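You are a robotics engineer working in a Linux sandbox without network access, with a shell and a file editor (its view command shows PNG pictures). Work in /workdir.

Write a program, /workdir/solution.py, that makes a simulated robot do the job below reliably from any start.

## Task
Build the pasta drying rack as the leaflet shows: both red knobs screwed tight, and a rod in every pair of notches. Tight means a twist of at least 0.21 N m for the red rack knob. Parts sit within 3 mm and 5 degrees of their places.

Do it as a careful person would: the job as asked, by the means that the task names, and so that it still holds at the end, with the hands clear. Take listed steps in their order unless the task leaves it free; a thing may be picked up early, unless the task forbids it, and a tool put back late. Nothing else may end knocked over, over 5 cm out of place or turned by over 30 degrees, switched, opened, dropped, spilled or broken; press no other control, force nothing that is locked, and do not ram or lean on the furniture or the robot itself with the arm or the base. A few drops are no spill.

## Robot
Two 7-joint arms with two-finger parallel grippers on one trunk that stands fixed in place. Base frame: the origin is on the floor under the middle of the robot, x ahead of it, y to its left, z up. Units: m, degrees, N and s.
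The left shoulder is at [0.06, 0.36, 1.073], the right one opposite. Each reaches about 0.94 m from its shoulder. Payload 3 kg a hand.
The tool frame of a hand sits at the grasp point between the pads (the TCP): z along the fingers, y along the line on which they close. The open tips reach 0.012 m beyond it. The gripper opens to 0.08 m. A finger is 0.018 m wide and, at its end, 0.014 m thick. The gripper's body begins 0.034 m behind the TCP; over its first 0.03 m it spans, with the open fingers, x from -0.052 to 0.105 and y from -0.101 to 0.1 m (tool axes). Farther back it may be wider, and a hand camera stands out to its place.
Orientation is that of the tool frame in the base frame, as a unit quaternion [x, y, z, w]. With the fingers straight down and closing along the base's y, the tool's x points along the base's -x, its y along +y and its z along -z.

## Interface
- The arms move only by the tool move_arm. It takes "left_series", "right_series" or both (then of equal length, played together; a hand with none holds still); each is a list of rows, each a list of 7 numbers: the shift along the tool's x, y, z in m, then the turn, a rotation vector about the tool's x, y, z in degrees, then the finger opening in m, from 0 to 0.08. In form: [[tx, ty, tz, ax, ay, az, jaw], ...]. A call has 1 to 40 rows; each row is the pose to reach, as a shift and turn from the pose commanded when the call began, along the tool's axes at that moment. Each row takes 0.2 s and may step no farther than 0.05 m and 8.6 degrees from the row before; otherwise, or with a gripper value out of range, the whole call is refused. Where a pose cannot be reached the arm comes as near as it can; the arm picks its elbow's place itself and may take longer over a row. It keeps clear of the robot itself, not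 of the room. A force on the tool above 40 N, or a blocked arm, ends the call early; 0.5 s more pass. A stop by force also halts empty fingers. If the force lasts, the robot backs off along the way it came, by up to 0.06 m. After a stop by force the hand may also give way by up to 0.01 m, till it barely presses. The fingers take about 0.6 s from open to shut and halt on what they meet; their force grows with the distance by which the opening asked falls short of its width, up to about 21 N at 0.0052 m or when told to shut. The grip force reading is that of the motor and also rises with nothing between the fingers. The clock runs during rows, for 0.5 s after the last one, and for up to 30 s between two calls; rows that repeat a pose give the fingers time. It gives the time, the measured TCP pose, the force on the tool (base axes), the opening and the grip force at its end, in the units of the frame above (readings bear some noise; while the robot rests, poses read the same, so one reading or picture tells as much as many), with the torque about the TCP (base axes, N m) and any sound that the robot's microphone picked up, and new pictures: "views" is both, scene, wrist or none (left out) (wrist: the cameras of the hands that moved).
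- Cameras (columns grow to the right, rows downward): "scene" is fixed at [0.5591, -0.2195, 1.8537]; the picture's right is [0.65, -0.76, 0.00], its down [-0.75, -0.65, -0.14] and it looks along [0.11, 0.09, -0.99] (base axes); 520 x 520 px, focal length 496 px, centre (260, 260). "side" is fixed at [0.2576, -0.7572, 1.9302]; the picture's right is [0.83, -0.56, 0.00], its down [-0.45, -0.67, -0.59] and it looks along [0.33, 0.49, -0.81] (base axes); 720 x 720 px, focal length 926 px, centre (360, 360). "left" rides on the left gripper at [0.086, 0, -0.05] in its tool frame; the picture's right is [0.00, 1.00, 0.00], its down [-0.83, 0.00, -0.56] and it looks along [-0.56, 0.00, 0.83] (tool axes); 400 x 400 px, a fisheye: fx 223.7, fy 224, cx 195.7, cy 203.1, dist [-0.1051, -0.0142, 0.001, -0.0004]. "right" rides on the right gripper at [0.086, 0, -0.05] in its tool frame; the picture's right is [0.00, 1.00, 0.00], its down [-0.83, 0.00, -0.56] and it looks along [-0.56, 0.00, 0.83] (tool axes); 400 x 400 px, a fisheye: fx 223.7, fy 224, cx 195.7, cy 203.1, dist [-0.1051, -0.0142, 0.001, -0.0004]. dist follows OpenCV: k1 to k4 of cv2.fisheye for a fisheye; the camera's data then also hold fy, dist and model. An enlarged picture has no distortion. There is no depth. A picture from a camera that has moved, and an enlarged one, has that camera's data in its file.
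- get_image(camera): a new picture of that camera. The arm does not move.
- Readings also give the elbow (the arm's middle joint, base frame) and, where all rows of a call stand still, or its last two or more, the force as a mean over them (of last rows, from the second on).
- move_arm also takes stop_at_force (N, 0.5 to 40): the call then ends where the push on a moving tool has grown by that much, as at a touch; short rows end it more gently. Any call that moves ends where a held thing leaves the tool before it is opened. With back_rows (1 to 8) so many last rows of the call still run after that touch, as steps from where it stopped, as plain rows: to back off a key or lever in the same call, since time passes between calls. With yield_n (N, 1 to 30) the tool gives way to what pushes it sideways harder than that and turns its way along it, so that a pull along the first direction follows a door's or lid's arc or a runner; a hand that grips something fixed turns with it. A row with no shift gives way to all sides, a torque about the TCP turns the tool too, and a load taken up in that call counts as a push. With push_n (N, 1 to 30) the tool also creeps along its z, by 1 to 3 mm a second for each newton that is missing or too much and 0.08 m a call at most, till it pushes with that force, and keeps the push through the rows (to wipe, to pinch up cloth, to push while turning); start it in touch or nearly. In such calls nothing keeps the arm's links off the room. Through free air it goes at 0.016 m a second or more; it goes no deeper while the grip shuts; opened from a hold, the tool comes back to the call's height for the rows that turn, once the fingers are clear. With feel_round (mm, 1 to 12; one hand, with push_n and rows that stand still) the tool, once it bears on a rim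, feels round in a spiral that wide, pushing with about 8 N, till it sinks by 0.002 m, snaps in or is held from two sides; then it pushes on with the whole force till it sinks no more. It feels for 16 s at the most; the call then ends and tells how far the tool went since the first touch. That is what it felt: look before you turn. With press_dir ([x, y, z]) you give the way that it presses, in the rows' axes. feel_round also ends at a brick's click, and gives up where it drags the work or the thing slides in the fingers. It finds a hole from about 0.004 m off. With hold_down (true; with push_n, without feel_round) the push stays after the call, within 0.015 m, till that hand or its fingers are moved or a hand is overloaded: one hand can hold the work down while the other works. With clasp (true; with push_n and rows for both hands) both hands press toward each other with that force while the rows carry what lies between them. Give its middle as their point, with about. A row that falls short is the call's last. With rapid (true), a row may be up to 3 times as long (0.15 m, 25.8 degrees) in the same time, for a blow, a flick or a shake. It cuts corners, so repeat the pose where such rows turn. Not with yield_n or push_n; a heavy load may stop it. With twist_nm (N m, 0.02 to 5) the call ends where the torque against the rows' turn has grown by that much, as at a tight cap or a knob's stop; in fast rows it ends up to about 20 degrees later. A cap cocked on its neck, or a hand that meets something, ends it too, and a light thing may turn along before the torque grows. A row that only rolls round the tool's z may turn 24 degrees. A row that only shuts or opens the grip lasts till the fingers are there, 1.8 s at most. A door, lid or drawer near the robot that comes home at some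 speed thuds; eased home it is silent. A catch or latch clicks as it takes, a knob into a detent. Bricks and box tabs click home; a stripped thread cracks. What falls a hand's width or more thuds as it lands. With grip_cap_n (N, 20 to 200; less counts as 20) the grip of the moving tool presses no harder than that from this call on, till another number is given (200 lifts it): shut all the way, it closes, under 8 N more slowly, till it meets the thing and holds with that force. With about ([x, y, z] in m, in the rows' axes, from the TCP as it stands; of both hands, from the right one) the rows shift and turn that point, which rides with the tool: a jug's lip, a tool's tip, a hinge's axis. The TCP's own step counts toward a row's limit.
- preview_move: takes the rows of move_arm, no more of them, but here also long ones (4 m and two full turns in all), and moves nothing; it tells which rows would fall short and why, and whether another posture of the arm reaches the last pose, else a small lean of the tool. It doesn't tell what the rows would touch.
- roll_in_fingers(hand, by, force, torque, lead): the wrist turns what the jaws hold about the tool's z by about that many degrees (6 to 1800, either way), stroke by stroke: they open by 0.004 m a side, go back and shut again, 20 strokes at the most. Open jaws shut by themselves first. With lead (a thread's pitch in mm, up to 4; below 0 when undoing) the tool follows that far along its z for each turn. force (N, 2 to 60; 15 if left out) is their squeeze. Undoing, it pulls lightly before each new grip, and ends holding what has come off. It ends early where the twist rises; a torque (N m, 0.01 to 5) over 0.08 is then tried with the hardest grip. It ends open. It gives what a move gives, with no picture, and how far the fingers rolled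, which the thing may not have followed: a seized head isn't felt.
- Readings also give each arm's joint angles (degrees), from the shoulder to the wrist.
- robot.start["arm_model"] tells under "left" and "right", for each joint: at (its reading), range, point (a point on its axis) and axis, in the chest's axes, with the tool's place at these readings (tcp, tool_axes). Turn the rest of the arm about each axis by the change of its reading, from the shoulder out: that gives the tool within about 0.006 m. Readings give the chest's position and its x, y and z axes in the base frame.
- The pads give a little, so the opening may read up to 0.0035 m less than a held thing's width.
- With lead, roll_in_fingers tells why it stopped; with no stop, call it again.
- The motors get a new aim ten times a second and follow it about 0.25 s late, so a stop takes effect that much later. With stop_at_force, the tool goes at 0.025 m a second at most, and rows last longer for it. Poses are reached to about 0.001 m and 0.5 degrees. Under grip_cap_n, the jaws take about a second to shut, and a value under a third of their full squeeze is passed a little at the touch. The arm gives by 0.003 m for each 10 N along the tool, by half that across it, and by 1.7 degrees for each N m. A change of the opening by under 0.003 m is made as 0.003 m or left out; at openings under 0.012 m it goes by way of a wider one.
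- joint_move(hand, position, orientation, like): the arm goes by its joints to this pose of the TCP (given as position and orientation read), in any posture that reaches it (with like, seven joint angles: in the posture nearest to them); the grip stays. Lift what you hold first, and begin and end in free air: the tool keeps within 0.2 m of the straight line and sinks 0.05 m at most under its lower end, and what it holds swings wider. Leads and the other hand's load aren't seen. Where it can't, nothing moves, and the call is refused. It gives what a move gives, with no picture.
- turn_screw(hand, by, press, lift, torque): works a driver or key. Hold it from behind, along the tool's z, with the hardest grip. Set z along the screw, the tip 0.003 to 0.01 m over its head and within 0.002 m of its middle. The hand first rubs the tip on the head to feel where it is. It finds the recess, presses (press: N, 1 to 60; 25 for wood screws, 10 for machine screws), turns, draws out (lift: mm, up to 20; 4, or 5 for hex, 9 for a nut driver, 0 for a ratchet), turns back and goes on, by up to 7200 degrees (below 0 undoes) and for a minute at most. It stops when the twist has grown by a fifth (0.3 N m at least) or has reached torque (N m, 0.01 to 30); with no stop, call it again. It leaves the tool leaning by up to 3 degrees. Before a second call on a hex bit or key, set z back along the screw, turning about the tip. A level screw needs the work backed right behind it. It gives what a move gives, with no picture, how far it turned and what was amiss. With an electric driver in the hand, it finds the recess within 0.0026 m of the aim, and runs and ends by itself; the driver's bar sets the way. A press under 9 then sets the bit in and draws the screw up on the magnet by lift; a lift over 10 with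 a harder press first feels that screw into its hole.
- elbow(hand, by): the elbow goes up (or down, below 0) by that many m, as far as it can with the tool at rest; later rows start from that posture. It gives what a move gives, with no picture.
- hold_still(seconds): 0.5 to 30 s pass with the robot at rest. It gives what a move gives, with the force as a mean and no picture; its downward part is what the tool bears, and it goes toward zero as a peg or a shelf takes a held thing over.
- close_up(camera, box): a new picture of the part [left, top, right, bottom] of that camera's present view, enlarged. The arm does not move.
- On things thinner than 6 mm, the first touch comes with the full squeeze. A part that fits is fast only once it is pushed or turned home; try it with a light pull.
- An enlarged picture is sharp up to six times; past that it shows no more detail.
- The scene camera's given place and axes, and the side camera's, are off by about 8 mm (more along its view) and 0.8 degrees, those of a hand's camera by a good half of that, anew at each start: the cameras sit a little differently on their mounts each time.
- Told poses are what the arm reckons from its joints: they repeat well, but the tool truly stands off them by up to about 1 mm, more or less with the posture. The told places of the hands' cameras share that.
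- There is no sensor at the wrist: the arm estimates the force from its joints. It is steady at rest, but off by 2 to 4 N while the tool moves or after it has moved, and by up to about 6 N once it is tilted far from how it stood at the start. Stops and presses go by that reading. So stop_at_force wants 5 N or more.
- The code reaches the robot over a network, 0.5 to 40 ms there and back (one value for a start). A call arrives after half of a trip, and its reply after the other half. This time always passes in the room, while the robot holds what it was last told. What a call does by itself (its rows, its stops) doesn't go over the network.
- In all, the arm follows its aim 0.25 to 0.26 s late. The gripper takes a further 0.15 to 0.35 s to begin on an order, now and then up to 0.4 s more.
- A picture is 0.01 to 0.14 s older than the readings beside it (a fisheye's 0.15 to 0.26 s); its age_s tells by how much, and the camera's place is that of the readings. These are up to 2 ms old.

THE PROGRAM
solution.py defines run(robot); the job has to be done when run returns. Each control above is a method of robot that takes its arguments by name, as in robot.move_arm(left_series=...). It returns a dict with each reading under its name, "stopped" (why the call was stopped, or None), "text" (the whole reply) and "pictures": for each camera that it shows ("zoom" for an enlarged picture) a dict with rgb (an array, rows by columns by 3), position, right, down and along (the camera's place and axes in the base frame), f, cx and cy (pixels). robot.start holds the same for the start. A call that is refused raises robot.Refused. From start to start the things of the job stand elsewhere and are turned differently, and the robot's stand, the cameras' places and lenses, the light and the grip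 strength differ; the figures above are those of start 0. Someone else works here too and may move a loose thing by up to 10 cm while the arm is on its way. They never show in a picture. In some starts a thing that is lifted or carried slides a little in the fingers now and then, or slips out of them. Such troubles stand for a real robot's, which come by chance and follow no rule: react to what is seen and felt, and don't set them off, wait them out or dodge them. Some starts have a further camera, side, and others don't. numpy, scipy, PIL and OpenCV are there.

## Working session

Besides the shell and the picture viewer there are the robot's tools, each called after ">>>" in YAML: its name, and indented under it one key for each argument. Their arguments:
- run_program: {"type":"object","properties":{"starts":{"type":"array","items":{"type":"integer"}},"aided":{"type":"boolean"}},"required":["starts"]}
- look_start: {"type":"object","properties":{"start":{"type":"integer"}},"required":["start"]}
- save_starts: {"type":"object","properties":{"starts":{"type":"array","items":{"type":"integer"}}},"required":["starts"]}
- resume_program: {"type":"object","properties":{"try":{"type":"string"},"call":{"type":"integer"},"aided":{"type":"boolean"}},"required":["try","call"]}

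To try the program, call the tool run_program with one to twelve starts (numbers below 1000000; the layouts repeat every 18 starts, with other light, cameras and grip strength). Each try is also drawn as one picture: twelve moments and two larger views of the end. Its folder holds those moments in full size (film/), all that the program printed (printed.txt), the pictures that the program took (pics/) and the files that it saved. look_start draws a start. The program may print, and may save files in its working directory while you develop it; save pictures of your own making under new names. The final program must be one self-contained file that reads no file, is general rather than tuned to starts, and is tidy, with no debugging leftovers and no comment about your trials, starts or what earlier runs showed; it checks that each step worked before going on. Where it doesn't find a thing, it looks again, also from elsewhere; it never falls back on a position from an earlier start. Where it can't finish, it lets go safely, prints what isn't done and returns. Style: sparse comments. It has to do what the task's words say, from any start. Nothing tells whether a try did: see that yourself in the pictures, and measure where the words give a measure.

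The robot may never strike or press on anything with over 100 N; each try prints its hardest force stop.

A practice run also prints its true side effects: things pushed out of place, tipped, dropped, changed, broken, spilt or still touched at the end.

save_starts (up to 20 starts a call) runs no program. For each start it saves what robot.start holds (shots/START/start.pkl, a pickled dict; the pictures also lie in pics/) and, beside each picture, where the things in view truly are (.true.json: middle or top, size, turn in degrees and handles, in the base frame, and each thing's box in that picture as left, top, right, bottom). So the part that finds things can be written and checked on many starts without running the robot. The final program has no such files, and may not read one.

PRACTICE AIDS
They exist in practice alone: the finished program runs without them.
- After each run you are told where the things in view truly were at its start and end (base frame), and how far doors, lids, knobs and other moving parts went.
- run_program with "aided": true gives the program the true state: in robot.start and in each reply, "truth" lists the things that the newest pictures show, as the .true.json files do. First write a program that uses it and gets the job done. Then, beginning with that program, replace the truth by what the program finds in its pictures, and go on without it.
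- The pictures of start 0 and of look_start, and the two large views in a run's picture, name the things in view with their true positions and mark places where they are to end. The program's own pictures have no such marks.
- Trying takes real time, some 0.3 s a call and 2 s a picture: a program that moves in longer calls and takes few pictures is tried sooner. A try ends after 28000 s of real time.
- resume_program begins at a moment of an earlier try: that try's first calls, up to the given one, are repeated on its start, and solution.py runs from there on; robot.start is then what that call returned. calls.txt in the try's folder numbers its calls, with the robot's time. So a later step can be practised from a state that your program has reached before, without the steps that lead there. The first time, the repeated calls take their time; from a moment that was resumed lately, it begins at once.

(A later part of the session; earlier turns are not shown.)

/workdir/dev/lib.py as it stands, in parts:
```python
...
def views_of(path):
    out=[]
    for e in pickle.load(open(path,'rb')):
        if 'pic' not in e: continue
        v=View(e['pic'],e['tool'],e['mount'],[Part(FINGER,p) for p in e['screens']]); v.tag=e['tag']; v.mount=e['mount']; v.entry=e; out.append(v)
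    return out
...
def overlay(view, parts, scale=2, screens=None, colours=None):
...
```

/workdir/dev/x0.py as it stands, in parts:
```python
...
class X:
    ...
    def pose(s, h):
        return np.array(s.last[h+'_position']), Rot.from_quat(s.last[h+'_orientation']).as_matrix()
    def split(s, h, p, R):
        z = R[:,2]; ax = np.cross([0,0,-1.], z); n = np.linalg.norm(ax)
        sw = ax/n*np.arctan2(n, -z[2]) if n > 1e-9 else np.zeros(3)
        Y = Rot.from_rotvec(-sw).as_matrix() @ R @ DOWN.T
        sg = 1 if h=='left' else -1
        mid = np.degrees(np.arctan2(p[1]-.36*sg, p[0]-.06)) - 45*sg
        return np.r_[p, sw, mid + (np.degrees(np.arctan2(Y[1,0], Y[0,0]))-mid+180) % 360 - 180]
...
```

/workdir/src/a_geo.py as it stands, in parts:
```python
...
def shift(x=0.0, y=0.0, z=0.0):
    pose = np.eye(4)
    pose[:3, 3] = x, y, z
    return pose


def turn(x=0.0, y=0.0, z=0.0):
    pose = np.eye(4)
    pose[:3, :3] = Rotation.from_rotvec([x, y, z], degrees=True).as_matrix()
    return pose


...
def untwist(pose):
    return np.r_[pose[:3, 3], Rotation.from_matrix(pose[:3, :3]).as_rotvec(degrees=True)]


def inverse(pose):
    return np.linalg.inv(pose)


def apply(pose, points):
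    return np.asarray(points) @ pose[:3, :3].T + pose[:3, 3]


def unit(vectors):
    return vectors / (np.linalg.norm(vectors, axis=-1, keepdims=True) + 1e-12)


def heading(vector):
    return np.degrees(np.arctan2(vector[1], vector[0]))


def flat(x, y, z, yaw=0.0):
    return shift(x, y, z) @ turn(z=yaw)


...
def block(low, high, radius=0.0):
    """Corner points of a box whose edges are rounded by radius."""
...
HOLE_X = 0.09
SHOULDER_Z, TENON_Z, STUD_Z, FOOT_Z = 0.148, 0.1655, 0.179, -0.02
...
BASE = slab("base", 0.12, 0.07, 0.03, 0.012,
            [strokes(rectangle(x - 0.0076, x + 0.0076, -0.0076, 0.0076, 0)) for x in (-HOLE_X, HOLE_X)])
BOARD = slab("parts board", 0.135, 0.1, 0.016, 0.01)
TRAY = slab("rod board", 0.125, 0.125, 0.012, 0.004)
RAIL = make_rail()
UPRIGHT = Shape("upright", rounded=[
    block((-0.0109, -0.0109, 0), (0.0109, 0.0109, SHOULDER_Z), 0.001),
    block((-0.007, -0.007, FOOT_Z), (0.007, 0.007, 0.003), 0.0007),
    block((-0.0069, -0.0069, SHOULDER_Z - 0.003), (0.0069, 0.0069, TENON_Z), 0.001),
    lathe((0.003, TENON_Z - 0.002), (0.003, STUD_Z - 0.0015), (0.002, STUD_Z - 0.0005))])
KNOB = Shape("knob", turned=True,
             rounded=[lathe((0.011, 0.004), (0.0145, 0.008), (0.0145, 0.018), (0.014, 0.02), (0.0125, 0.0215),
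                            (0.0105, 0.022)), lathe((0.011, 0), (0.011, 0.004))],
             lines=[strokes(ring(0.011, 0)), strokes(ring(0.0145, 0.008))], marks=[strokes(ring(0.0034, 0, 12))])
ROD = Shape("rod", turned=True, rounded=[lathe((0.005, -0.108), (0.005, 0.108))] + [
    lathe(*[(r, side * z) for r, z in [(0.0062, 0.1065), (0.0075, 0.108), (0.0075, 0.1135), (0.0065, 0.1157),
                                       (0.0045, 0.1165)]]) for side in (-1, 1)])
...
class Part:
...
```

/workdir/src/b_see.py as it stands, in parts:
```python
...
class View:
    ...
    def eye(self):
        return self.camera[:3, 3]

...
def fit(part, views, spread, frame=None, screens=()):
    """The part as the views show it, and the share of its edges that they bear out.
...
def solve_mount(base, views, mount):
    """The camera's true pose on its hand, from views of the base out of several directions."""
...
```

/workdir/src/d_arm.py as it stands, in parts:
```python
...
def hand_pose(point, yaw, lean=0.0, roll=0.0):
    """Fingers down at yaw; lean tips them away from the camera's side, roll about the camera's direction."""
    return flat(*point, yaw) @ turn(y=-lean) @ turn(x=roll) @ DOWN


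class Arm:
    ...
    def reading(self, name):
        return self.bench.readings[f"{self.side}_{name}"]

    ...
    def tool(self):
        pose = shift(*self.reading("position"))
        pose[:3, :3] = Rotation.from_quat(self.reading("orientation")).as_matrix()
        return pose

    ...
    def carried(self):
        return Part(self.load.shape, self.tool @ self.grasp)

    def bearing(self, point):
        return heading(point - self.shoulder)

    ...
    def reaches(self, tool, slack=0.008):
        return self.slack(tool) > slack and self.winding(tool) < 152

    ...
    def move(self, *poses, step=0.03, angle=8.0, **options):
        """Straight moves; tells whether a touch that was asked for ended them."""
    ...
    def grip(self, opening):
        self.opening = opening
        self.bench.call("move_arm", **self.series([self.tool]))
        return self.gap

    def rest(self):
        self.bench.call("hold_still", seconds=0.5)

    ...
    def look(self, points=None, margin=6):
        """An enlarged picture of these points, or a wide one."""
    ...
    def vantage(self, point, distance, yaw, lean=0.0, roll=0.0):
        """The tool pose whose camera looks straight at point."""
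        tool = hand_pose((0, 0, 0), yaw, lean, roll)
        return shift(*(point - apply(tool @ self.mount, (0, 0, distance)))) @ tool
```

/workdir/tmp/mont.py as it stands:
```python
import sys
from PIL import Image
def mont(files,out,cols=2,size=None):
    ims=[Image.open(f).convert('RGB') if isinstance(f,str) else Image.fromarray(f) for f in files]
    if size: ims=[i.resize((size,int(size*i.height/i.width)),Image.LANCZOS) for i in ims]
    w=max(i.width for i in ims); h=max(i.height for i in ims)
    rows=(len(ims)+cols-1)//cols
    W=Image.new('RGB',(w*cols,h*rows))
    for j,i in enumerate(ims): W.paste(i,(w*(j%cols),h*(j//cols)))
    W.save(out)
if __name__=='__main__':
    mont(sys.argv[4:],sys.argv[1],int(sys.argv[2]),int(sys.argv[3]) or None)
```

```bash
cd /workdir; cat > dev/bench0.py <<'E'
import pickle, os
np.set_printoptions(suppress=True, linewidth=200, precision=4)
MM=np.array([1e3,1e3,1e3,1,1,1])
class Bench0:
    def __init__(self, robot):
        self.robot, self.readings, self.log, self.n = robot, robot.start, [], 0
        if robot.start['clock']>0.5:
            old=pickle.load(open('/workdir/tmp/state.pkl','rb'))
            now=robot.start; robot.start=old['start']; self.readings=old['start']
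            self.left, self.right = Arm(self, "left"), Arm(self, "right")
            self.readings=robot.hold_still(seconds=.5); self.state=old['state']
            for a in (self.left,self.right):
                a.mount=self.state.get('mount'+a.side,a.mount); a.opening=min(.08,a.gap) if a.reading('grasp_force')<10 else 0
        else:
            self.left, self.right = Arm(self, "left"), Arm(self, "right"); self.state={}
    def call(self, name, **a):
        reply = getattr(self.robot, name)(**a); self.n+=1
        if "left_position" in reply: self.readings = reply
        self.reply = reply
        if name not in ('close_up','preview_move','get_image') and self.verbose and (name!='hold_still' or self.verbose>1):
            h = a.get('hand') or ('right' if 'right_series' in a else 'left')
            print(self.n, name, h[0], {k:v for k,v in a.items() if 'series' not in k} or '', 't',reply['clock'], reply[h+'_position'], 'F', reply[h+'_contact_force'], 'T', reply[h+'_torque'], 'gap', reply[h+'_finger_gap'], reply[h+'_grasp_force'])
            for l in reply['text'].split('\n'):
                if l and not l.startswith(('left_','right_','chest','clock','left joints','right joints','stops so','truth')): print('   >>', l[:260])
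        return reply
    verbose = True
    def truth(self, name, camera='scene'):
        return [t for t in self.call('get_image',camera=camera).get('truth',[]) if name in t['name']]
    def show(self, *names, camera='scene'):
        for t in self.truth('',camera):
            if any(n in t['name'] for n in names): print('   TRUE', t['name'], t['centre'], t['yaw'], t['tilt'])
    def keep(self, tag, v, *parts):
        self.log.append(dict(tag=tag, pic=dict(rgb=v.rgb,f=v.f,cx=v.centre[0]+.5,cy=v.centre[1]+.5), tool=v.tool, mount=inverse(v.tool)@v.camera, screens=[s.pose for s in v.screens], parts=[(p.shape.name,p.pose) for p in parts])); return v
    def calibrate(self, arm, base):
        B=base.pose[:3,3]; az=arm.bearing(B); vs=[]; vb,self.verbose=self.verbose,False
        for yaw,lean in [(-180,-36),(-90,0),(0,10)]:
            p=arm.vantage(B,.36,az+arm.sign*yaw,lean); p[2,3]=max(p[2,3],1.0)
            while not arm.reaches(p,.015): p=shift(*-.01*unit(B-arm.shoulder)*[1,1,0])@p
            arm.move(p); arm.rest(); vs.append(arm.look(base.corners))
        arm.mount,pose,w=solve_mount(base,vs,arm.mount); self.verbose=vb
        self.state['mount'+arm.side]=arm.mount
        return Part(BASE,pose)
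def true_parts(things):
    P={}
    for t in things:
        c=np.array(t['centre']); n=t['name']
        if 'base' in n: P.setdefault('base',[]).append(Part(BASE,flat(*c,t['yaw'])@shift(z=.015)))
        if 'upright' in n: P.setdefault('upright',[]).append(Part(UPRIGHT,flat(*c,t['yaw'])@shift(z=-.0795)))
        if 'rail' in n: P.setdefault('rail',[]).append(Part(RAIL,flat(*c,t['yaw']+90)@turn(x=t['tilt'])@shift(z=-.009)))
        if 'knob' in n: P.setdefault('knob',[]).append(Part(KNOB,flat(*c,t['yaw'])@turn(x=t['tilt'])@shift(z=-.011)))
        if 'drying rod' in n: P.setdefault('rod',[]).append(Part(ROD,flat(*c,t['yaw'])@turn(x=t['tilt'])))
    return P
def run(robot):
    first=robot.start
    b = Bench0(robot)
    try: main(b, robot)
    except Setback as e: print('SETBACK', e)
    finally:
        pickle.dump(b.log, open('log.pkl','wb'))
        pickle.dump(dict(start=robot.start,state=b.state), open('state.pkl','wb'))
E
cat > dev/e6.py <<'E'
def main(b, robot):
    P=true_parts(robot.start['truth']); L,R=b.left,b.right
    b.verbose=False
    for a in (L,R):
        p=a.tool[:3,3]; a.move(hand_pose((min(p[0],.6),p[1],1.07),0))
    R.move(hand_pose((.5,-.45,1.07),0))
    base=b.calibrate(L,P['base'][0]); b.state['base']=base.pose
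    b.verbose=True
    holes=sorted([base.pose@shift(x=s*HOLE_X) for s in (-1,1)],key=lambda h:h[1,3])
    ups=sorted(P['upright'],key=lambda u:u.pose[0,3])
    b.state['ups']=[]
    for up,hole in zip(ups,holes):
        yaw=(heading(up.pose[:3,0])+45)%90-45
        g=hand_pose(apply(up.pose,(0,0,.146)),yaw,20)
        L.move(shift(-.06,0,.09)@g); L.grip(.05); L.rest()
        v=L.look(up.corners); up2,s=fit(up,[v],[.003,.003,.001,.3,.3,3]); b.keep('up',v,up2)
        print('upright fit',untwist(inverse(up.pose)@up2.pose)*MM,s)
        yaw=(heading(up2.pose[:3,0])+45)%90-45
        g=hand_pose(apply(up2.pose,(0,0,.146)),yaw,20)
        L.move(shift(z=.06)@g,g); L.grip(0)
        L.load=up2; L.grasp=inverse(L.tool)@up2.pose
        L.move(shift(z=.06)@L.tool)
        hy=(heading(hole[:3,0])+45+20)%90-45-20
        U=flat(*up2.pose[:3,3],yaw); L.grasp=inverse(g)@U
        goal=flat(*hole[:3,3],hy)
        L.move(shift(z=.05)@goal@inverse(L.grasp))
        L.move(shift(z=.026)@goal@inverse(L.grasp)); L.rest()
        for it in range(2):
            held=L.carried
            v1=L.look(held.corners); v2=L.look(apply(held.pose,block((-.012,-.012,-.035),(.012,.012,.01))))
            held2,s=fit(held,[v1,v2],[.001,.001,.001,1,1,1],frame=L.tool)
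            b2,s2=fit(base,[v1,v2],[.001,.001,.0001,.01,.01,.2],screens=[held2])
            b.keep('held',v1,held2,b2); b.keep('held',v2,held2,b2)
            print('held',untwist(inverse(held.pose)@held2.pose)*MM,s,'base',untwist(inverse(base.pose)@b2.pose)*MM,s2)
            L.grasp=inverse(L.tool)@held2.pose
            goal2=b2.pose@inverse(base.pose)@goal
            print('off',untwist(inverse(goal2)@held2.pose)*MM)
            L.move(shift(z=.023)@goal2@inverse(L.grasp)); L.rest()
        L.move(shift(z=-.004)@goal2@inverse(L.grasp),step=.004,stop_at_force=10)
        print('in',untwist(inverse(goal2)@L.carried.pose)*MM)
        L.move(shift(z=-.012)@L.tool,step=.003,stop_at_force=20)
        print('in',untwist(inverse(goal2)@L.carried.pose)*MM)
        b.show('upright','base')
        L.grip(.05); L.move(shift(z=.07)@L.tool)
        b.show('upright','base')
        b.state['ups'].append(goal2)
E
cat > dev/mk.sh <<'E'
#!/bin/sh
cd /workdir; cat src/a_geo.py src/b_see.py src/d_arm.py dev/bench0.py dev/$1.py > solution.py; python3 -m py_compile solution.py
E
chmod +x dev/mk.sh; dev/mk.sh e6
```

```text
(no output)
```

>>> run_program:
  starts: [5]
  aided: true

```text
start 5: the program ran to its end; ended at 68 s after 60 calls; force stops 0; side effects: none; picture: runs/009_start5/film.png
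truly, at the start (base frame, m): pasta rack base middle [0.726, 0.048, 0.755], turned -99.0 degrees; pasta rack upright middle [0.857, 0.305, 0.843], turned -99.0 degrees; notched rail middle [0.795, 0.447, 0.765], turned -99.0 degrees; pasta rack upright middle [0.788, 0.316, 0.843], turned -99.0 degrees; notched rail middle [0.737, 0.263, 0.753], turned -101.0 degrees; drying rod middle [0.671, -0.319, 0.76], turned -166.0 degrees; drying rod middle [0.699, -0.312, 0.76], turned 14.0 degrees; drying rod middle [0.729, -0.305, 0.76], turned -166.0 degrees; drying rod middle [0.759, -0.298, 0.76], turned -166.0 degrees; drying rod middle [0.788, -0.291, 0.76], turned -166.0 degrees; drying rod middle [0.817, -0.284, 0.76], turned -166.0 degrees; drying rod middle [0.845, -0.277, 0.76], turned 14.0 degrees; drying rod middle [0.875, -0.269, 0.76], turned -166.0 degrees; red rack knob middle [0.693, 0.344, 0.767], turned -122.0 degrees; red rack knob middle [0.605, 0.363, 0.751], turned -57.0 degrees; pasta rack parts board middle [0.783, 0.378, 0.752], turned -99.0 degrees
truly, at the end (base frame, m): pasta rack base middle [0.726, 0.048, 0.755], turned -99.0 degrees; pasta rack upright middle [0.74, 0.137, 0.85], turned -99.0 degrees; notched rail middle [0.795, 0.447, 0.765], turned -99.0 degrees; pasta rack upright middle [0.712, -0.041, 0.85], turned -99.0 degrees; notched rail middle [0.737, 0.263, 0.753], turned -101.0 degrees; drying rod middle [0.671, -0.319, 0.76], turned -166.0 degrees; drying rod middle [0.699, -0.312, 0.76], turned 14.0 degrees; drying rod middle [0.729, -0.305, 0.76], turned -166.0 degrees; drying rod middle [0.759, -0.298, 0.76], turned -166.0 degrees; drying rod middle [0.788, -0.291, 0.76], turned -166.0 degrees; drying rod middle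 [0.817, -0.284, 0.76], turned -166.0 degrees; drying rod middle [0.845, -0.277, 0.76], turned 14.0 degrees; drying rod middle [0.875, -0.269, 0.76], turned -166.0 degrees; red rack knob middle [0.693, 0.344, 0.767], turned -122.0 degrees; red rack knob middle [0.605, 0.363, 0.751], turned -57.0 degrees; pasta rack parts board middle [0.783, 0.378, 0.752], turned -99.0 degrees
.0403, 0.9693] F [0.2, 0.7, -1.7] T [-0.11, -0.19, 0.06] gap 0.0496 0.1
   TRUE pasta rack base [0.726, 0.048, 0.755] -99.0 0
   TRUE pasta rack upright [0.857, 0.305, 0.843] -99.0 0
   TRUE pasta rack upright [0.712, -0.041, 0.85] -99.0 0
37 move_arm l  t 48.5 [0.7955, 0.3043, 0.9996] F [1.3, 0.7, 0.3] T [-0.17, 0.11, 0.11] gap 0.0496 0.2
38 move_arm l  t 49.2 [0.7955, 0.3047, 0.9996] F [0.6, 1.3, 0.0] T [-0.17, 0.04, 0.12] gap 0.0496 0.1
upright fit [-1.1206  2.9594 -0.5483  0.0947  0.0433  0.288 ] 0.7460204
41 move_arm l  t 51.8 [0.8598, 0.3059, 0.9095] F [2.2, 1.1, 0.2] T [-0.25, 0.14, -0.06] gap 0.0496 0.1
42 move_arm l  t 53.5 [0.8598, 0.3058, 0.9086] F [1.2, 1.7, 0.8] T [-0.29, 0.07, -0.06] gap 0.0221 37.2
43 move_arm l  t 54.4 [0.8597, 0.3061, 0.9688] F [0.3, 0.6, -0.1] T [-0.08, 0.04, 0.03] gap 0.0221 37.0
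44 move_arm l  t 56.4 [0.7391, 0.137, 0.9649] F [-0.2, 1.3, -0.6] T [-0.11, -0.01, 0.15] gap 0.0221 36.7
45 move_arm l  t 57.1 [0.7399, 0.137, 0.9403] F [0.0, 1.6, 0.9] T [-0.31, -0.02, 0.14] gap 0.0221 37.0
held [-1.9298 -0.6183 -0.3626 -0.3878  0.4537  0.1691] 0.860073 base [-0.6054 -0.611  -0.0092 -0.     -0.0002 -0.0448] 0.8379625
off [-1.4018 -1.2783 25.4759 -0.3723  0.5853  0.2086]
49 move_arm l  t 59.1 [0.7398, 0.137, 0.9382] F [0.8, 1.5, -0.7] T [-0.32, -0.08, 0.1] gap 0.0221 36.7
held [-0.0526 -0.0583  0.0379 -0.0313 -0.1043  0.1012] 0.8642491 base [-0.3269 -0.3067 -0.0054 -0.     -0.0002 -0.0512] 0.9239237
off [ 0.0085 -0.998  23.5963 -0.383  -0.2145 -0.1551]
53 move_arm l  t 61.0 [0.7406, 0.1371, 0.9376] F [0.4, 0.5, 1.1] T [-0.19, -0.06, 0.1] gap 0.0221 37.4
55 move_arm l {'stop_at_force': 10} t 64.0 [0.7409, 0.1372, 0.9159] F [-0.2, 1.5, 9.2] T [-0.21, 0.19, 0.01] gap 0.0221 36.6
in [ 0.8995  0.2661  1.1964 -0.0255 -0.1877 -0.2069]
56 move_arm l {'stop_at_force': 20} t 65.5 [0.7428, 0.1371, 0.9154] F [1.6, 2.3, 27.0] T [-0.16, 0.59, -0.01] gap 0.0221 37.5
in [ 3.4652 -0.1234  0.6956 -0.2522 -0.4516 -0.1416]
   TRUE pasta rack base [0.726, 0.048, 0.755] -99.0 0
   TRUE pasta rack upright [0.74, 0.137, 0.851] -99.0 0
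   TRUE pasta rack upright [0.712, -0.041, 0.85] -99.0 0
58 move_arm l  t 67.3 [0.7432, 0.1376, 0.9153] F [0.8, 0.6, -0.9] T [-0.11, 0.02, 0.0] gap 0.05 0.0
59 move_arm l  t 68.4 [0.7411, 0.1369, 0.9679] F [-0.1, 0.0, 0.1] T [-0.05, -0.06, 0.01] gap 0.05 0.1
   TRUE pasta rack base [0.726, 0.048, 0.755] -99.0 0
   TRUE pasta rack upright [0.74, 0.137, 0.85] -99.0 0
   TRUE pasta rack upright [0.712, -0.041, 0.85] -99.0 0
```

```bash
cd /workdir; head -28 runs/009_start5/printed.txt; cat >> dev/lib.py <<'E'
SH={s.name:s for s in (BASE,BOARD,TRAY,RAIL,UPRIGHT,KNOB,ROD)}
def sheet(path,out='/workdir/tmp/a.png',sel=None,cols=4,size=500,draw=True):
    V=views_of(path)
    if sel is not None: V=[V[i] for i in sel]
    ims=[]
    for v in V:
        im=overlay(v,[Part(SH[n],p) for n,p in v.entry.get('parts',[])] if draw else [],size/v.rgb.shape[1])
        cv2.putText(im,str(v.tag),(4,16),0,.55,(255,255,255),1); ims.append(im)
    mont(ims,out,cols,size)
E
cat > tmp/sheet.py <<'E'
exec(open('/workdir/dev/lib.py').read())
a=sys.argv
sheet(a[1]+'/log.pkl',sel=eval(a[2]) if len(a)>2 and a[2]!='-' else None,cols=int(a[3]) if len(a)>3 else 4,size=int(a[4]) if len(a)>4 else 500,draw=len(a)<6)
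E
python3 tmp/sheet.py runs/009_start5 "[0,1,2,4,5,6,7,9]" 4 450; cp runs/009_start5/state.pkl tmp/state.pkl; tail -3 runs/009_start5/calls.txt
```

```text
13 move_arm l  t 23.4 [0.7272, 0.3163, 1.0004] F [-1.2, 0.1, 0.5] T [0.0, -0.19, 0.16] gap 0.0799 0.0
14 move_arm l  t 24.6 [0.7275, 0.3168, 1.0001] F [0.9, 1.5, -0.1] T [-0.16, 0.02, 0.14] gap 0.05 0.0
upright fit [-0.64   -0.3674  0.3027 -0.0619 -0.0963  0.3759] 0.769015
17 move_arm l  t 27.4 [0.7888, 0.3159, 0.9101] F [0.3, 1.2, 1.0] T [-0.2, 0.06, 0.09] gap 0.05 0.0
18 move_arm l  t 29.1 [0.7883, 0.3168, 0.9094] F [-0.5, 0.7, 0.8] T [-0.2, -0.04, 0.07] gap 0.0218 36.9
19 move_arm l  t 30.2 [0.7874, 0.3166, 0.9686] F [0.9, 1.3, 0.2] T [-0.24, 0.17, 0.05] gap 0.0218 36.6
20 move_arm l  t 33.3 [0.7147, -0.0406, 0.9661] F [0.7, 1.3, -0.6] T [-0.28, -0.06, 0.06] gap 0.0218 37.1
21 move_arm l  t 34.2 [0.7128, -0.0407, 0.94] F [0.1, 0.4, -0.2] T [-0.19, -0.07, 0.17] gap 0.0218 36.9
held [-0.5122  1.311  -1.0391  0.2813  0.4034 -0.1938] 0.86215234 base [-0.9077 -0.1869  0.0094  0.      0.0001 -0.1011] 0.80580693
off [-0.374  -0.0423 24.9774  0.2239  0.5291 -0.3439]
25 move_arm l  t 36.2 [0.7116, -0.0397, 0.9382] F [0.1, 0.5, -0.4] T [-0.11, -0.11, 0.11] gap 0.0218 36.8
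held [ 0.1238  0.1177 -0.1124  0.0402  0.1308  0.1932] 0.87701344 base [-0.568  -0.4874  0.0033  0.     -0.0001 -0.0978] 0.8467946
off [-0.3636  0.2602 22.5639 -0.1474  0.2896  0.3526]
29 move_arm l  t 38.2 [0.7109, -0.0401, 0.938] F [-0.3, 1.1, 0.7] T [-0.08, -0.08, 0.14] gap 0.0218 37.3
31 move_arm l {'stop_at_force': 10} t 41.1 [0.7118, -0.0408, 0.9166] F [-0.6, 1.9, 6.6] T [-0.02, 0.12, 0.11] gap 0.0218 37.1
in [ 0.0655 -0.8762  1.064  -0.1771  0.2656 -0.126 ]
32 move_arm l {'stop_at_force': 20} t 42.7 [0.7122, -0.0413, 0.9164] F [-0.9, 3.5, 24.8] T [0.08, 0.29, 0.1] gap 0.0218 36.7
in [ 1.7116 -1.4588  0.8699 -0.234  -0.1916 -0.2511]
   TRUE pasta rack base [0.726, 0.048, 0.755] -99.0 0
   TRUE pasta rack upright [0.857, 0.305, 0.843] -99.0 0
   TRUE pasta rack upright [0.712, -0.042, 0.851] -99.0 0
34 move_arm l  t 44.3 [0.7122, -0.0414, 0.9161] F [1.1, 1.3, 0.0] T [-0.25, 0.0, 0.09] gap 0.0496 0.1
35 move_arm l  t 45.5 [0.7112, -0.0403, 0.9693] F [0.2, 0.7, -1.7] T [-0.11, -0.19, 0.06] gap 0.0496 0.1
   TRUE pasta rack base [0.726, 0.048, 0.755] -99.0 0
   TRUE pasta rack upright [0.857, 0.305, 0.843] -99.0 0
   TRUE pasta rack upright [0.712, -0.041, 0.85] -99.0 0
37 move_arm l  t 48.5 [0.7955, 0.3043, 0.9996] F [1.3, 0.7, 0.3] T [-0.17, 0.11, 0.11] gap 0.0496 0.2
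38 move_arm l  t 49.2 [0.7955, 0.3047, 0.9996] F [0.6, 1.3, 0.0] T [-0.17, 0.04, 0.12] gap 0.0496 0.1
58 67.3 s move_arm
59 68.4 s move_arm
60 68.4 s get_image
```

View /workdir/tmp/a.png

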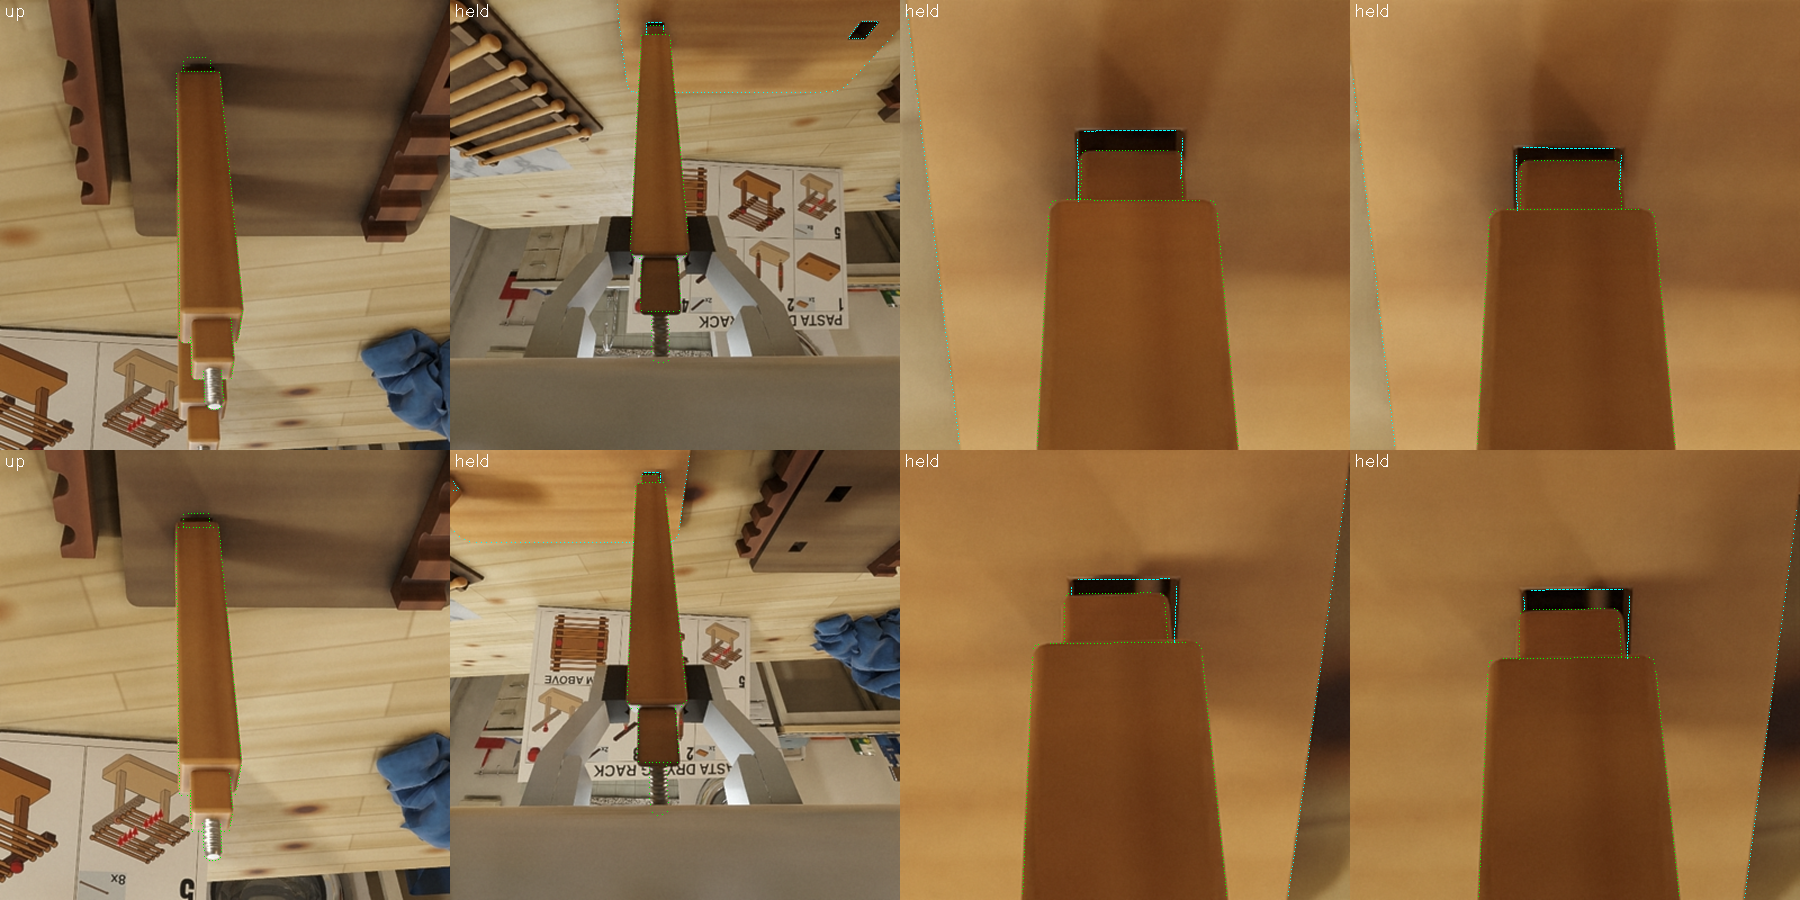

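```bash
cd /workdir; cat > dev/e7.py <<'E'
def main(b, robot):
    L,R=b.left,b.right
    P=true_parts(pickle.load(open('/workdir/shots/5/start.pkl','rb')).get('truth') or __import__('json').load(open('/workdir/shots/5/pics/000_scene.true.json'))['things'])
    base=Part(BASE,b.state['base']); ups=[Part(UPRIGHT,p) for p in b.state['ups']]
    rail=P['rail'][0]
    yaw=(heading(rail.pose[:3,0])+90)%180-90
    rail=Part(RAIL,flat(*rail.pose[:3,3],yaw))
    g=hand_pose(apply(rail.pose,(0,0,.016)),yaw,8)
    L.move(shift(z=.05)@L.tool, shift(-.03,0,.22)@g); L.rest()
    v=L.look(rail.corners); r2,s=fit(rail,[v],[.003,.003,.001,.3,.3,2]); b.keep('rail',v,r2); print('rail',untwist(inverse(rail.pose)@r2.pose)*MM,s)
    g=hand_pose(apply(r2.pose,(0,0,.016)),heading(r2.pose[:3,0]),8)
    L.move(shift(z=.05)@g); L.rest()
    v=L.look(apply(r2.pose,block((-.06,-.013,0),(.06,.013,.018)))); r3,s=fit(r2,[v],[.002,.002,.001,.3,.3,1]); b.keep('rail',v,r3); print('rail',untwist(inverse(rail.pose)@r3.pose)*MM,s)
    g=hand_pose(apply(r3.pose,(0,0,.016)),heading(r3.pose[:3,0]),8)
    L.move(g); L.grip(0); L.load=r3; L.grasp=inverse(L.tool)@r3.pose
    L.move(shift(z=.22)@L.tool)
    up=ups[1]; goal=up.pose@shift(z=SHOULDER_Z)
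    L.move(goal@shift(0,.035,.04)@inverse(L.grasp)); L.rest()
    held=L.carried
    v1=L.look(); v2=L.look(apply(held.pose,block((-.03,-.013,0),(.03,.013,.018)))); v3=L.look(apply(up.pose,block((-.012,-.012,.13),(.012,.012,.18))))
    h2,s=fit(held,[v1,v2],[.001,.001,.001,1,1,1],frame=L.tool); print('held',untwist(inverse(held.pose)@h2.pose)*MM,s)
    u2,s=fit(up,[v1,v3],[.001,.001,.0005,.5,.5,2],frame=up.pose,screens=[h2]); print('up',untwist(inverse(up.pose)@u2.pose)*MM,s, untwist(inverse(goal)@u2.pose@shift(z=SHOULDER_Z))*MM)
    for v in (v1,v2,v3): b.keep('mount',v,h2,u2)
    L.grasp=inverse(L.tool)@h2.pose; goal=flat(*apply(u2.pose,(0,0,SHOULDER_Z+.017)),heading(u2.pose[:3,0]))@shift(z=-.017)
    L.move(goal@shift(z=.037)@inverse(L.grasp)); L.move(goal@shift(z=.021)@inverse(L.grasp),step=.008)
    print('off',untwist(inverse(goal)@L.carried.pose)*MM)
    L.move(goal@shift(z=-.004)@inverse(L.grasp),step=.004,stop_at_force=10)
    print('in',untwist(inverse(goal)@L.carried.pose)*MM)
    b.show('rail','upright')
    L.grip(.05); L.move(shift(z=.06)@L.tool); L.rest()
    rail=Part(RAIL,goal)
    v=L.look(apply(goal,block((-.03,-.013,0),(.03,.013,.03)))); r2,s=fit(rail,[v],[.001,.001,.001,.5,.5,1],screens=[u2]); b.keep('on',v,r2,u2); print('rail',untwist(inverse(rail.pose)@r2.pose)*MM,s)
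    # knob
    k=P['knob'][0]
    g=hand_pose(apply(k.pose,(0,0,.016)),-60,0)
    L.move(shift(z=.2)@g,shift(z=.05)@g); L.rest()
    v=L.look(k.corners); k2,s=fit(k,[v],[.002,.002,.0005,.1,.1,.1]); b.keep('knob',v,k2); print('knob',untwist(inverse(k.pose)@k2.pose)*MM,s)
    g=hand_pose(apply(k2.pose,(0,0,.016)),-60,0)
    L.move(g); L.grip(0); L.load=k2; L.grasp=inverse(L.tool)@k2.pose
    L.move(shift(z=.22)@L.tool)
    stud=apply(u2.pose,(0,0,STUD_Z))
    T=hand_pose(stud+[0,0,.016+.02],-60,0)
    L.move(T); L.rest()
    held=L.carried
    v1=L.look(np.vstack([held.corners,stud-[0,0,.02]]))
    h2,s=fit(held,[v1],[.001,.001,.001,1,1,1],frame=L.tool); print('held',untwist(inverse(held.pose)@h2.pose)*MM,s)
    u3,s=fit(u2,[v1],[.001,.001,.0002,.3,.3,1],frame=u2.pose,screens=[h2,r2]); print('up',untwist(inverse(u2.pose)@u3.pose)*MM,s)
    b.keep('kn',v1,h2,u3,r2)
    L.grasp=inverse(L.tool)@h2.pose
    stud=apply(u3.pose,(0,0,STUD_Z))
    L.move(shift(*(stud+[0,0,.003]-L.carried.pose[:3,3]))@L.tool)
    print('off',(L.carried.pose[:3,3]-stud)*1e3)
    L.move(shift(*(stud+[0,0,-.015]-L.carried.pose[:3,3]))@L.tool,step=.003,stop_at_force=6)
    print('in',(L.carried.pose[:3,3]-stud)*1e3)
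    b.show('knob','rail','base')
    print(L.reading('joint angles'))
    b.state.update(rail=r2.pose,up=u3.pose,grasp=L.grasp)
    b.call('roll_in_fingers',hand='left',by=1800,force=15,torque=.3,lead=1.0)
    print('in',(L.carried.pose[:3,3]-stud)*1e3); print(L.reading('joint angles'))
    b.show('knob','rail','base')
E
dev/mk.sh e7
```

```text
(no output)
```

>>> resume_program:
  try: "009_start5"
  call: 60
  aided: true

```text
start 5: the program ran to its end; ended at 130 s after 37 calls; force stops 0; side effects: none; picture: runs/010_start5/film.png
truly, at the start (base frame, m): pasta rack base middle [0.726, 0.048, 0.755], turned -99.0 degrees; pasta rack upright middle [0.857, 0.305, 0.843], turned -99.0 degrees; notched rail middle [0.795, 0.447, 0.765], turned -99.0 degrees; pasta rack upright middle [0.788, 0.316, 0.843], turned -99.0 degrees; notched rail middle [0.737, 0.263, 0.753], turned -101.0 degrees; drying rod middle [0.671, -0.319, 0.76], turned -166.0 degrees; drying rod middle [0.699, -0.312, 0.76], turned 14.0 degrees; drying rod middle [0.729, -0.305, 0.76], turned -166.0 degrees; drying rod middle [0.759, -0.298, 0.76], turned -166.0 degrees; drying rod middle [0.788, -0.291, 0.76], turned -166.0 degrees; drying rod middle [0.817, -0.284, 0.76], turned -166.0 degrees; drying rod middle [0.845, -0.277, 0.76], turned 14.0 degrees; drying rod middle [0.875, -0.269, 0.76], turned -166.0 degrees; red rack knob middle [0.693, 0.344, 0.767], turned -122.0 degrees; red rack knob middle [0.605, 0.363, 0.751], turned -57.0 degrees; pasta rack parts board middle [0.783, 0.378, 0.752], turned -99.0 degrees
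truly, at the end (base frame, m): pasta rack base middle [0.726, 0.048, 0.755], turned -99.0 degrees; pasta rack upright middle [0.74, 0.137, 0.85], turned -98.0 degrees; notched rail middle [0.74, 0.137, 0.929], turned -98.0 degrees; pasta rack upright middle [0.712, -0.041, 0.85], turned -99.0 degrees; notched rail middle [0.737, 0.263, 0.753], turned -101.0 degrees; drying rod middle [0.671, -0.319, 0.76], turned -166.0 degrees; drying rod middle [0.699, -0.312, 0.76], turned 14.0 degrees; drying rod middle [0.729, -0.305, 0.76], turned -166.0 degrees; drying rod middle [0.759, -0.298, 0.76], turned -166.0 degrees; drying rod middle [0.788, -0.291, 0.76], turned -166.0 degrees; drying rod middle [0.817, -0.284, 0.76], turned -166.0 degrees; drying rod middle [0.845, -0.277, 0.76], turned 14.0 degrees; drying rod middle [0.875, -0.269, 0.76], turned -166.0 degrees; red rack knob middle [0.73, 0.097, 0.783], turned 126.0 degrees; red rack knob middle [0.605, 0.363, 0.751], turned -57.0 degrees; pasta rack parts board middle [0.791, 0.381, 0.752], turned -100.0 degrees
d rail [0.742, 0.137, 0.929] -98.0 0
   TRUE pasta rack upright [0.712, -0.041, 0.85] -99.0 0
   TRUE notched rail [0.737, 0.263, 0.753] -101.0 90
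19 move_arm l  t 90.7 [0.7421, 0.1368, 0.9346] F [0.6, 0.6, -0.3] T [-0.26, -0.01, 0.23] gap 0.0496 0.0
20 move_arm l  t 91.6 [0.7417, 0.1365, 0.994] F [0.8, 0.0, 0.1] T [-0.15, 0.08, 0.12] gap 0.0496 0.0
rail [-2.1163  0.8073  2.3098 -0.0751 -0.1455  0.1549] 0.9695549
23 move_arm l  t 95.9 [0.6935, 0.3452, 0.8231] F [0.9, -0.6, 1.5] T [0.0, 0.06, 0.1] gap 0.0496 0.1
knob [-0.7708 -1.0378 -0.8382  0.0024 -0.0005  0.0015] 0.9298505
26 move_arm l  t 98.0 [0.6937, 0.3452, 0.7762] F [-1.3, 1.0, 11.3] T [-0.25, 0.2, 0.14] gap 0.05 0.5
27 move_arm l  t 99.7 [0.6932, 0.3444, 0.7762] F [-2.3, -0.7, 11.2] T [-0.23, 0.19, 0.16] gap 0.0265 37.4
28 move_arm l  t 101.8 [0.6922, 0.3444, 0.991] F [0.5, 0.5, -2.1] T [-0.15, 0.07, 0.13] gap 0.0262 37.3
29 move_arm l  t 104.0 [0.7415, 0.1371, 0.9841] F [0.7, 0.6, 0.3] T [-0.13, 0.04, 0.11] gap 0.0262 37.0
held [-0.6026  0.151  -0.2874  0.1047 -0.1462 -0.0579] 0.9647512
up [-0.5062 -0.1979 -0.0034  0.0546 -0.1383 -0.0142] 0.85448736
32 move_arm l  t 105.8 [0.741, 0.1348, 0.9722] F [1.1, -0.3, 0.4] T [-0.1, 0.2, 0.24] gap 0.0262 36.8
off [-0.0374 -0.5758  3.2055]
33 move_arm l {'stop_at_force': 6} t 107.2 [0.7418, 0.1352, 0.9698] F [1.1, 0.8, 0.9] T [-0.17, 0.13, 0.14] gap 0.0262 36.9
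   >> stopped in row 4 (left hand): the force on the tool changed by as much as was asked; the commanded pose now lies on the row's line, as far along as the tool got
in [ 0.7626 -0.1758  0.8055]
   TRUE pasta rack base [0.726, 0.048, 0.755] -99.0 0
   TRUE notched rail [0.74, 0.137, 0.929] -98.0 0
   TRUE notched rail [0.737, 0.263, 0.753] -101.0 90
   TRUE red rack knob [0.741, 0.136, 0.961] -127.0 0
   TRUE red rack knob [0.605, 0.363, 0.751] -57.0 180
[20.2, 35.7, -2.5, 81.9, 1.6, 62.3, -42.5]
35 roll_in_fingers l {'hand': 'left', 'by': 1800, 'force': 15, 'torque': 0.3, 'lead': 1.0} t 129.8 [0.7423, 0.1358, 0.9671] F [0.8, -0.2, 0.6] T [-0.04, 0.04, 0.14] gap 0.0 2.7
   >> heard: thud
   >> fingers rolled: 160.0
   >> strokes: 2
   >> stopped: the grip shut on nothing
in [ 0.7544  0.1666 -1.8993]
[19.8, 35.9, -2.2, 82.0, 1.9, 62.2, -22.8]
   TRUE pasta rack base [0.726, 0.048, 0.755] -99.0 0
   TRUE notched rail [0.74, 0.137, 0.929] -98.0 0
   TRUE notched rail [0.737, 0.263, 0.753] -101.0 90
   TRUE red rack knob [0.73, 0.097, 0.783] 126.0 90
   TRUE red rack knob [0.605, 0.363, 0.751] -57.0 180
```

```bash
cd /workdir; head -28 runs/010_start5/printed.txt; python3 tmp/sheet.py runs/010_start5 - 4 450; cat runs/010_start5/calls.txt | tail -12
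```

```text
1 move_arm l  t 72.6 [0.7641, 0.4464, 0.9914] F [-0.3, 0.8, 0.4] T [-0.15, -0.09, 0.11] gap 0.05 0.1
rail [-0.4024  0.4002 -0.5346 -0.0253  0.06   -0.3638] 0.97184306
4 move_arm l  t 75.5 [0.7951, 0.4475, 0.8225] F [-0.3, 0.3, 1.1] T [-0.13, -0.05, 0.12] gap 0.05 0.0
rail [-0.0816  0.7254 -1.4029 -0.0351 -0.0085 -0.4029] 0.96324015
7 move_arm l  t 77.6 [0.7946, 0.4481, 0.7715] F [-0.3, 0.3, 1.6] T [0.0, -0.04, 0.05] gap 0.05 0.0
8 move_arm l  t 79.2 [0.7949, 0.4481, 0.7702] F [0.2, -1.3, 0.7] T [0.13, -0.05, 0.1] gap 0.0258 37.1
9 move_arm l  t 81.4 [0.7945, 0.4477, 0.9906] F [0.1, 1.3, 0.0] T [-0.34, 0.0, 0.11] gap 0.0258 36.8
10 move_arm l  t 83.9 [0.7451, 0.1729, 0.9713] F [-0.3, 0.9, 0.0] T [-0.14, -0.09, 0.08] gap 0.0258 37.1
held [-0.3468  0.729  -0.0025 -0.0991 -0.032  -0.0472] 0.97481734
up [0.8543 0.2354 0.3015 0.2072 0.4747 0.4607] 0.89886975 [ 2.0826 -0.2949  0.2955  0.2072  0.4747  0.4607]
15 move_arm l  t 86.3 [0.7421, 0.1361, 0.9688] F [0.0, 1.5, 0.0] T [-0.22, -0.02, -0.03] gap 0.0258 37.4
16 move_arm l  t 87.2 [0.7413, 0.1367, 0.9531] F [0.0, 0.4, 0.2] T [-0.12, 0.05, 0.15] gap 0.0258 37.4
off [-0.6492  0.1696 20.8306  0.0064 -0.025   0.1445]
17 move_arm l {'stop_at_force': 10} t 89.5 [0.7421, 0.1368, 0.9346] F [0.4, 0.8, -0.1] T [-0.26, 0.0, 0.22] gap 0.0258 36.8
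   >> stopped in row 7 (left hand): the force on the tool changed by as much as was asked; the commanded pose now lies on the row's line, as far along as the tool got
in [ 0.128   0.3843  2.3306  0.0064 -0.025   0.1445]
   TRUE pasta rack upright [0.741, 0.137, 0.851] -98.0 1
   TRUE notched rail [0.742, 0.137, 0.929] -98.0 0
   TRUE pasta rack upright [0.712, -0.041, 0.85] -99.0 0
   TRUE notched rail [0.737, 0.263, 0.753] -101.0 90
19 move_arm l  t 90.7 [0.7421, 0.1368, 0.9346] F [0.6, 0.6, -0.3] T [-0.26, -0.01, 0.23] gap 0.0496 0.0
20 move_arm l  t 91.6 [0.7417, 0.1365, 0.994] F [0.8, 0.0, 0.1] T [-0.15, 0.08, 0.12] gap 0.0496 0.0
rail [-2.1163  0.8073  2.3098 -0.0751 -0.1455  0.1549] 0.9695549
23 move_arm l  t 95.9 [0.6935, 0.3452, 0.8231] F [0.9, -0.6, 1.5] T [0.0, 0.06, 0.1] gap 0.0496 0.1
knob [-0.7708 -1.0378 -0.8382  0.0024 -0.0005  0.0015] 0.9298505
26 move_arm l  t 98.0 [0.6937, 0.3452, 0.7762] F [-1.3, 1.0, 11.3] T [-0.25, 0.2, 0.14] gap 0.05 0.5
27 move_arm l  t 99.7 [0.6932, 0.3444, 0.7762] F [-2.3, -0.7, 11.2] T [-0.23, 0.19, 0.16] gap 0.0265 37.4
28 move_arm l  t 101.8 [0.6922, 0.3444, 0.991] F [0.5, 0.5, -2.1] T [-0.15, 0.07, 0.13] gap 0.0262 37.3
86 97.0 s close_up
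87 98.0 s move_arm
88 99.7 s move_arm
89 101.8 s move_arm
90 104.0 s move_arm
91 105.0 s hold_still
92 105.0 s close_up
93 105.8 s move_arm
94 107.2 s move_arm
95 107.2 s get_image
96 129.8 s roll_in_fingers
97 129.9 s get_image
```

View /workdir/tmp/a.png

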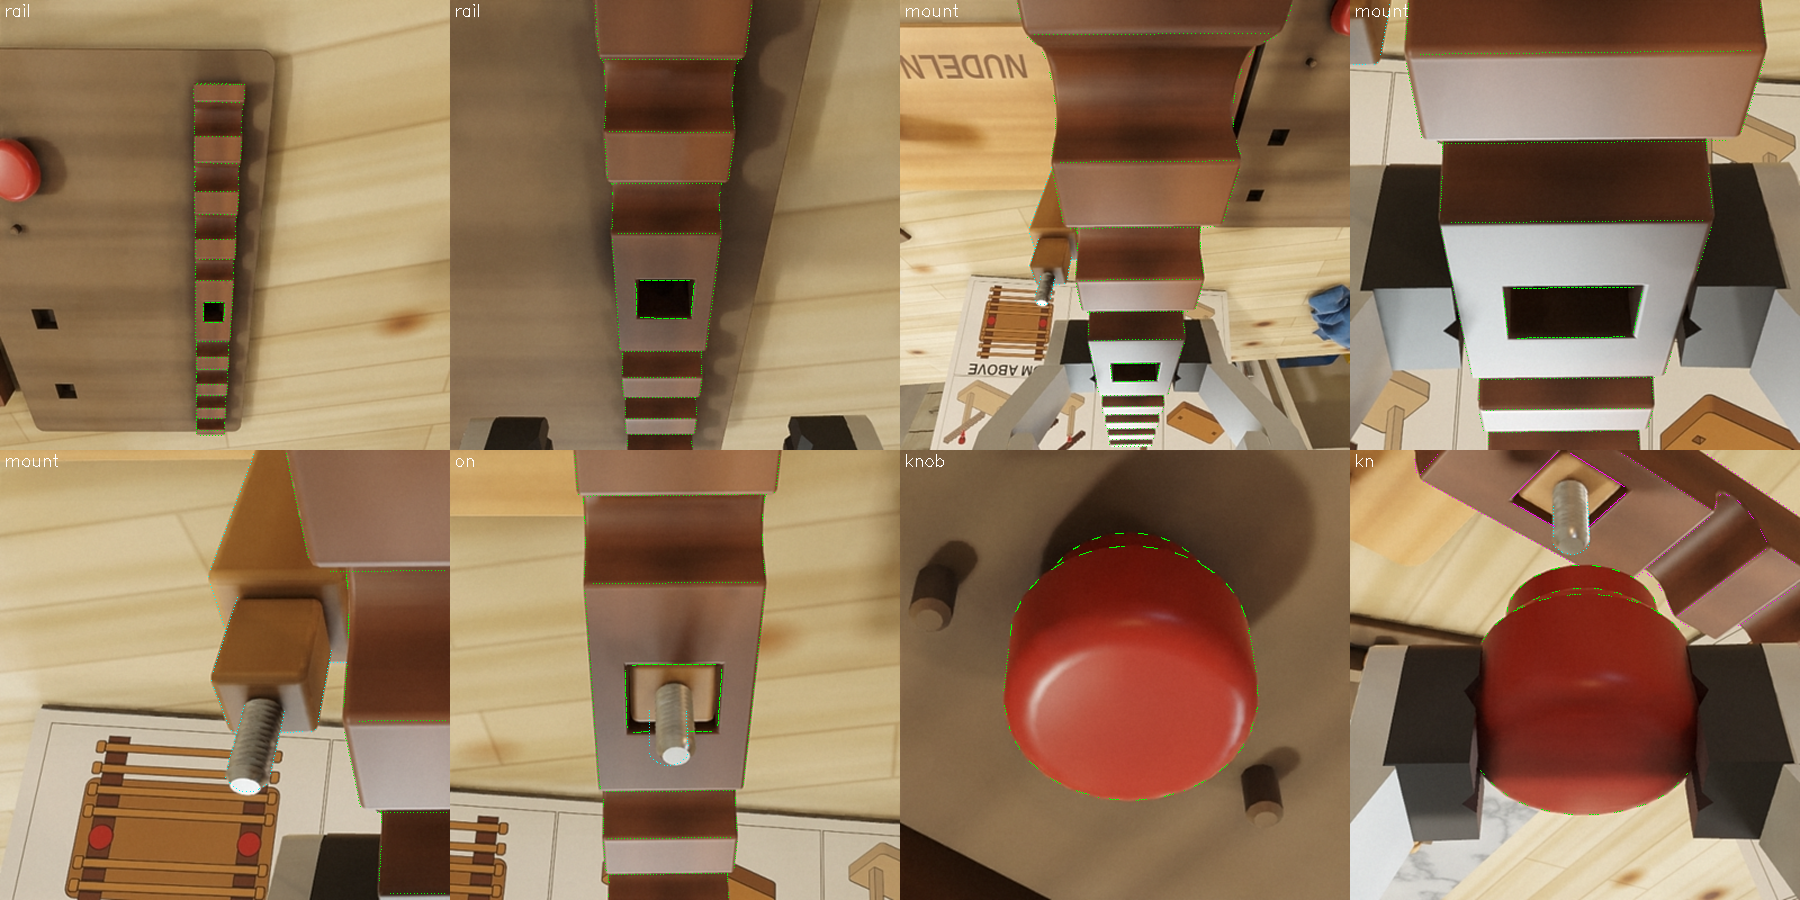

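```bash
cd /workdir; cp runs/010_start5/state.pkl tmp/state.pkl; cat > dev/e8.py <<'E'
def main(b, robot):
    L,R=b.left,b.right
    L.grasp=b.state['grasp']; L.load=Part(KNOB,np.eye(4)); stud=apply(b.state['up'],(0,0,STUD_Z))
    def rep(t): 
        k=[t for t in b.truth('knob','left') if t['centre'][2]>.8]
        print(t,((L.carried.pose[:3,3]-stud)*1e3).round(1),'q7',L.reading('joint angles')[6],[(t['centre'],t['yaw'],t['tilt']) for t in k],L.reading('contact_force'),L.reading('torque')[2], [l for l in txt.split('\n') if 'heard' in l or 'stopped' in l or 'sank' in l])
    b.verbose=False
    L.move(shift(z=.005)@L.tool); L.move(L.tool@turn(z=-140)); txt=''
    for i in range(2): L.move(shift(*(stud+[0,0,.003]-L.carried.pose[:3,3]))@L.tool); rep('above')
    still=[[0,0,0,0,0,0,0]]*8
    txt=b.call('move_arm',left_series=still,push_n=6)['text']; rep('push')
    print(txt[:200])
    for i in range(5):
        txt=b.call('move_arm',left_series=[[0,0,0,0,0,8*(j+1),0] for j in range(7)],push_n=6)['text']; rep('turn')
    L.move(shift(z=.003)@L.tool,step=.001,stop_at_force=6); txt=b.reply['text']; rep('pull')
E
dev/mk.sh e8
```

```text
(no output)
```

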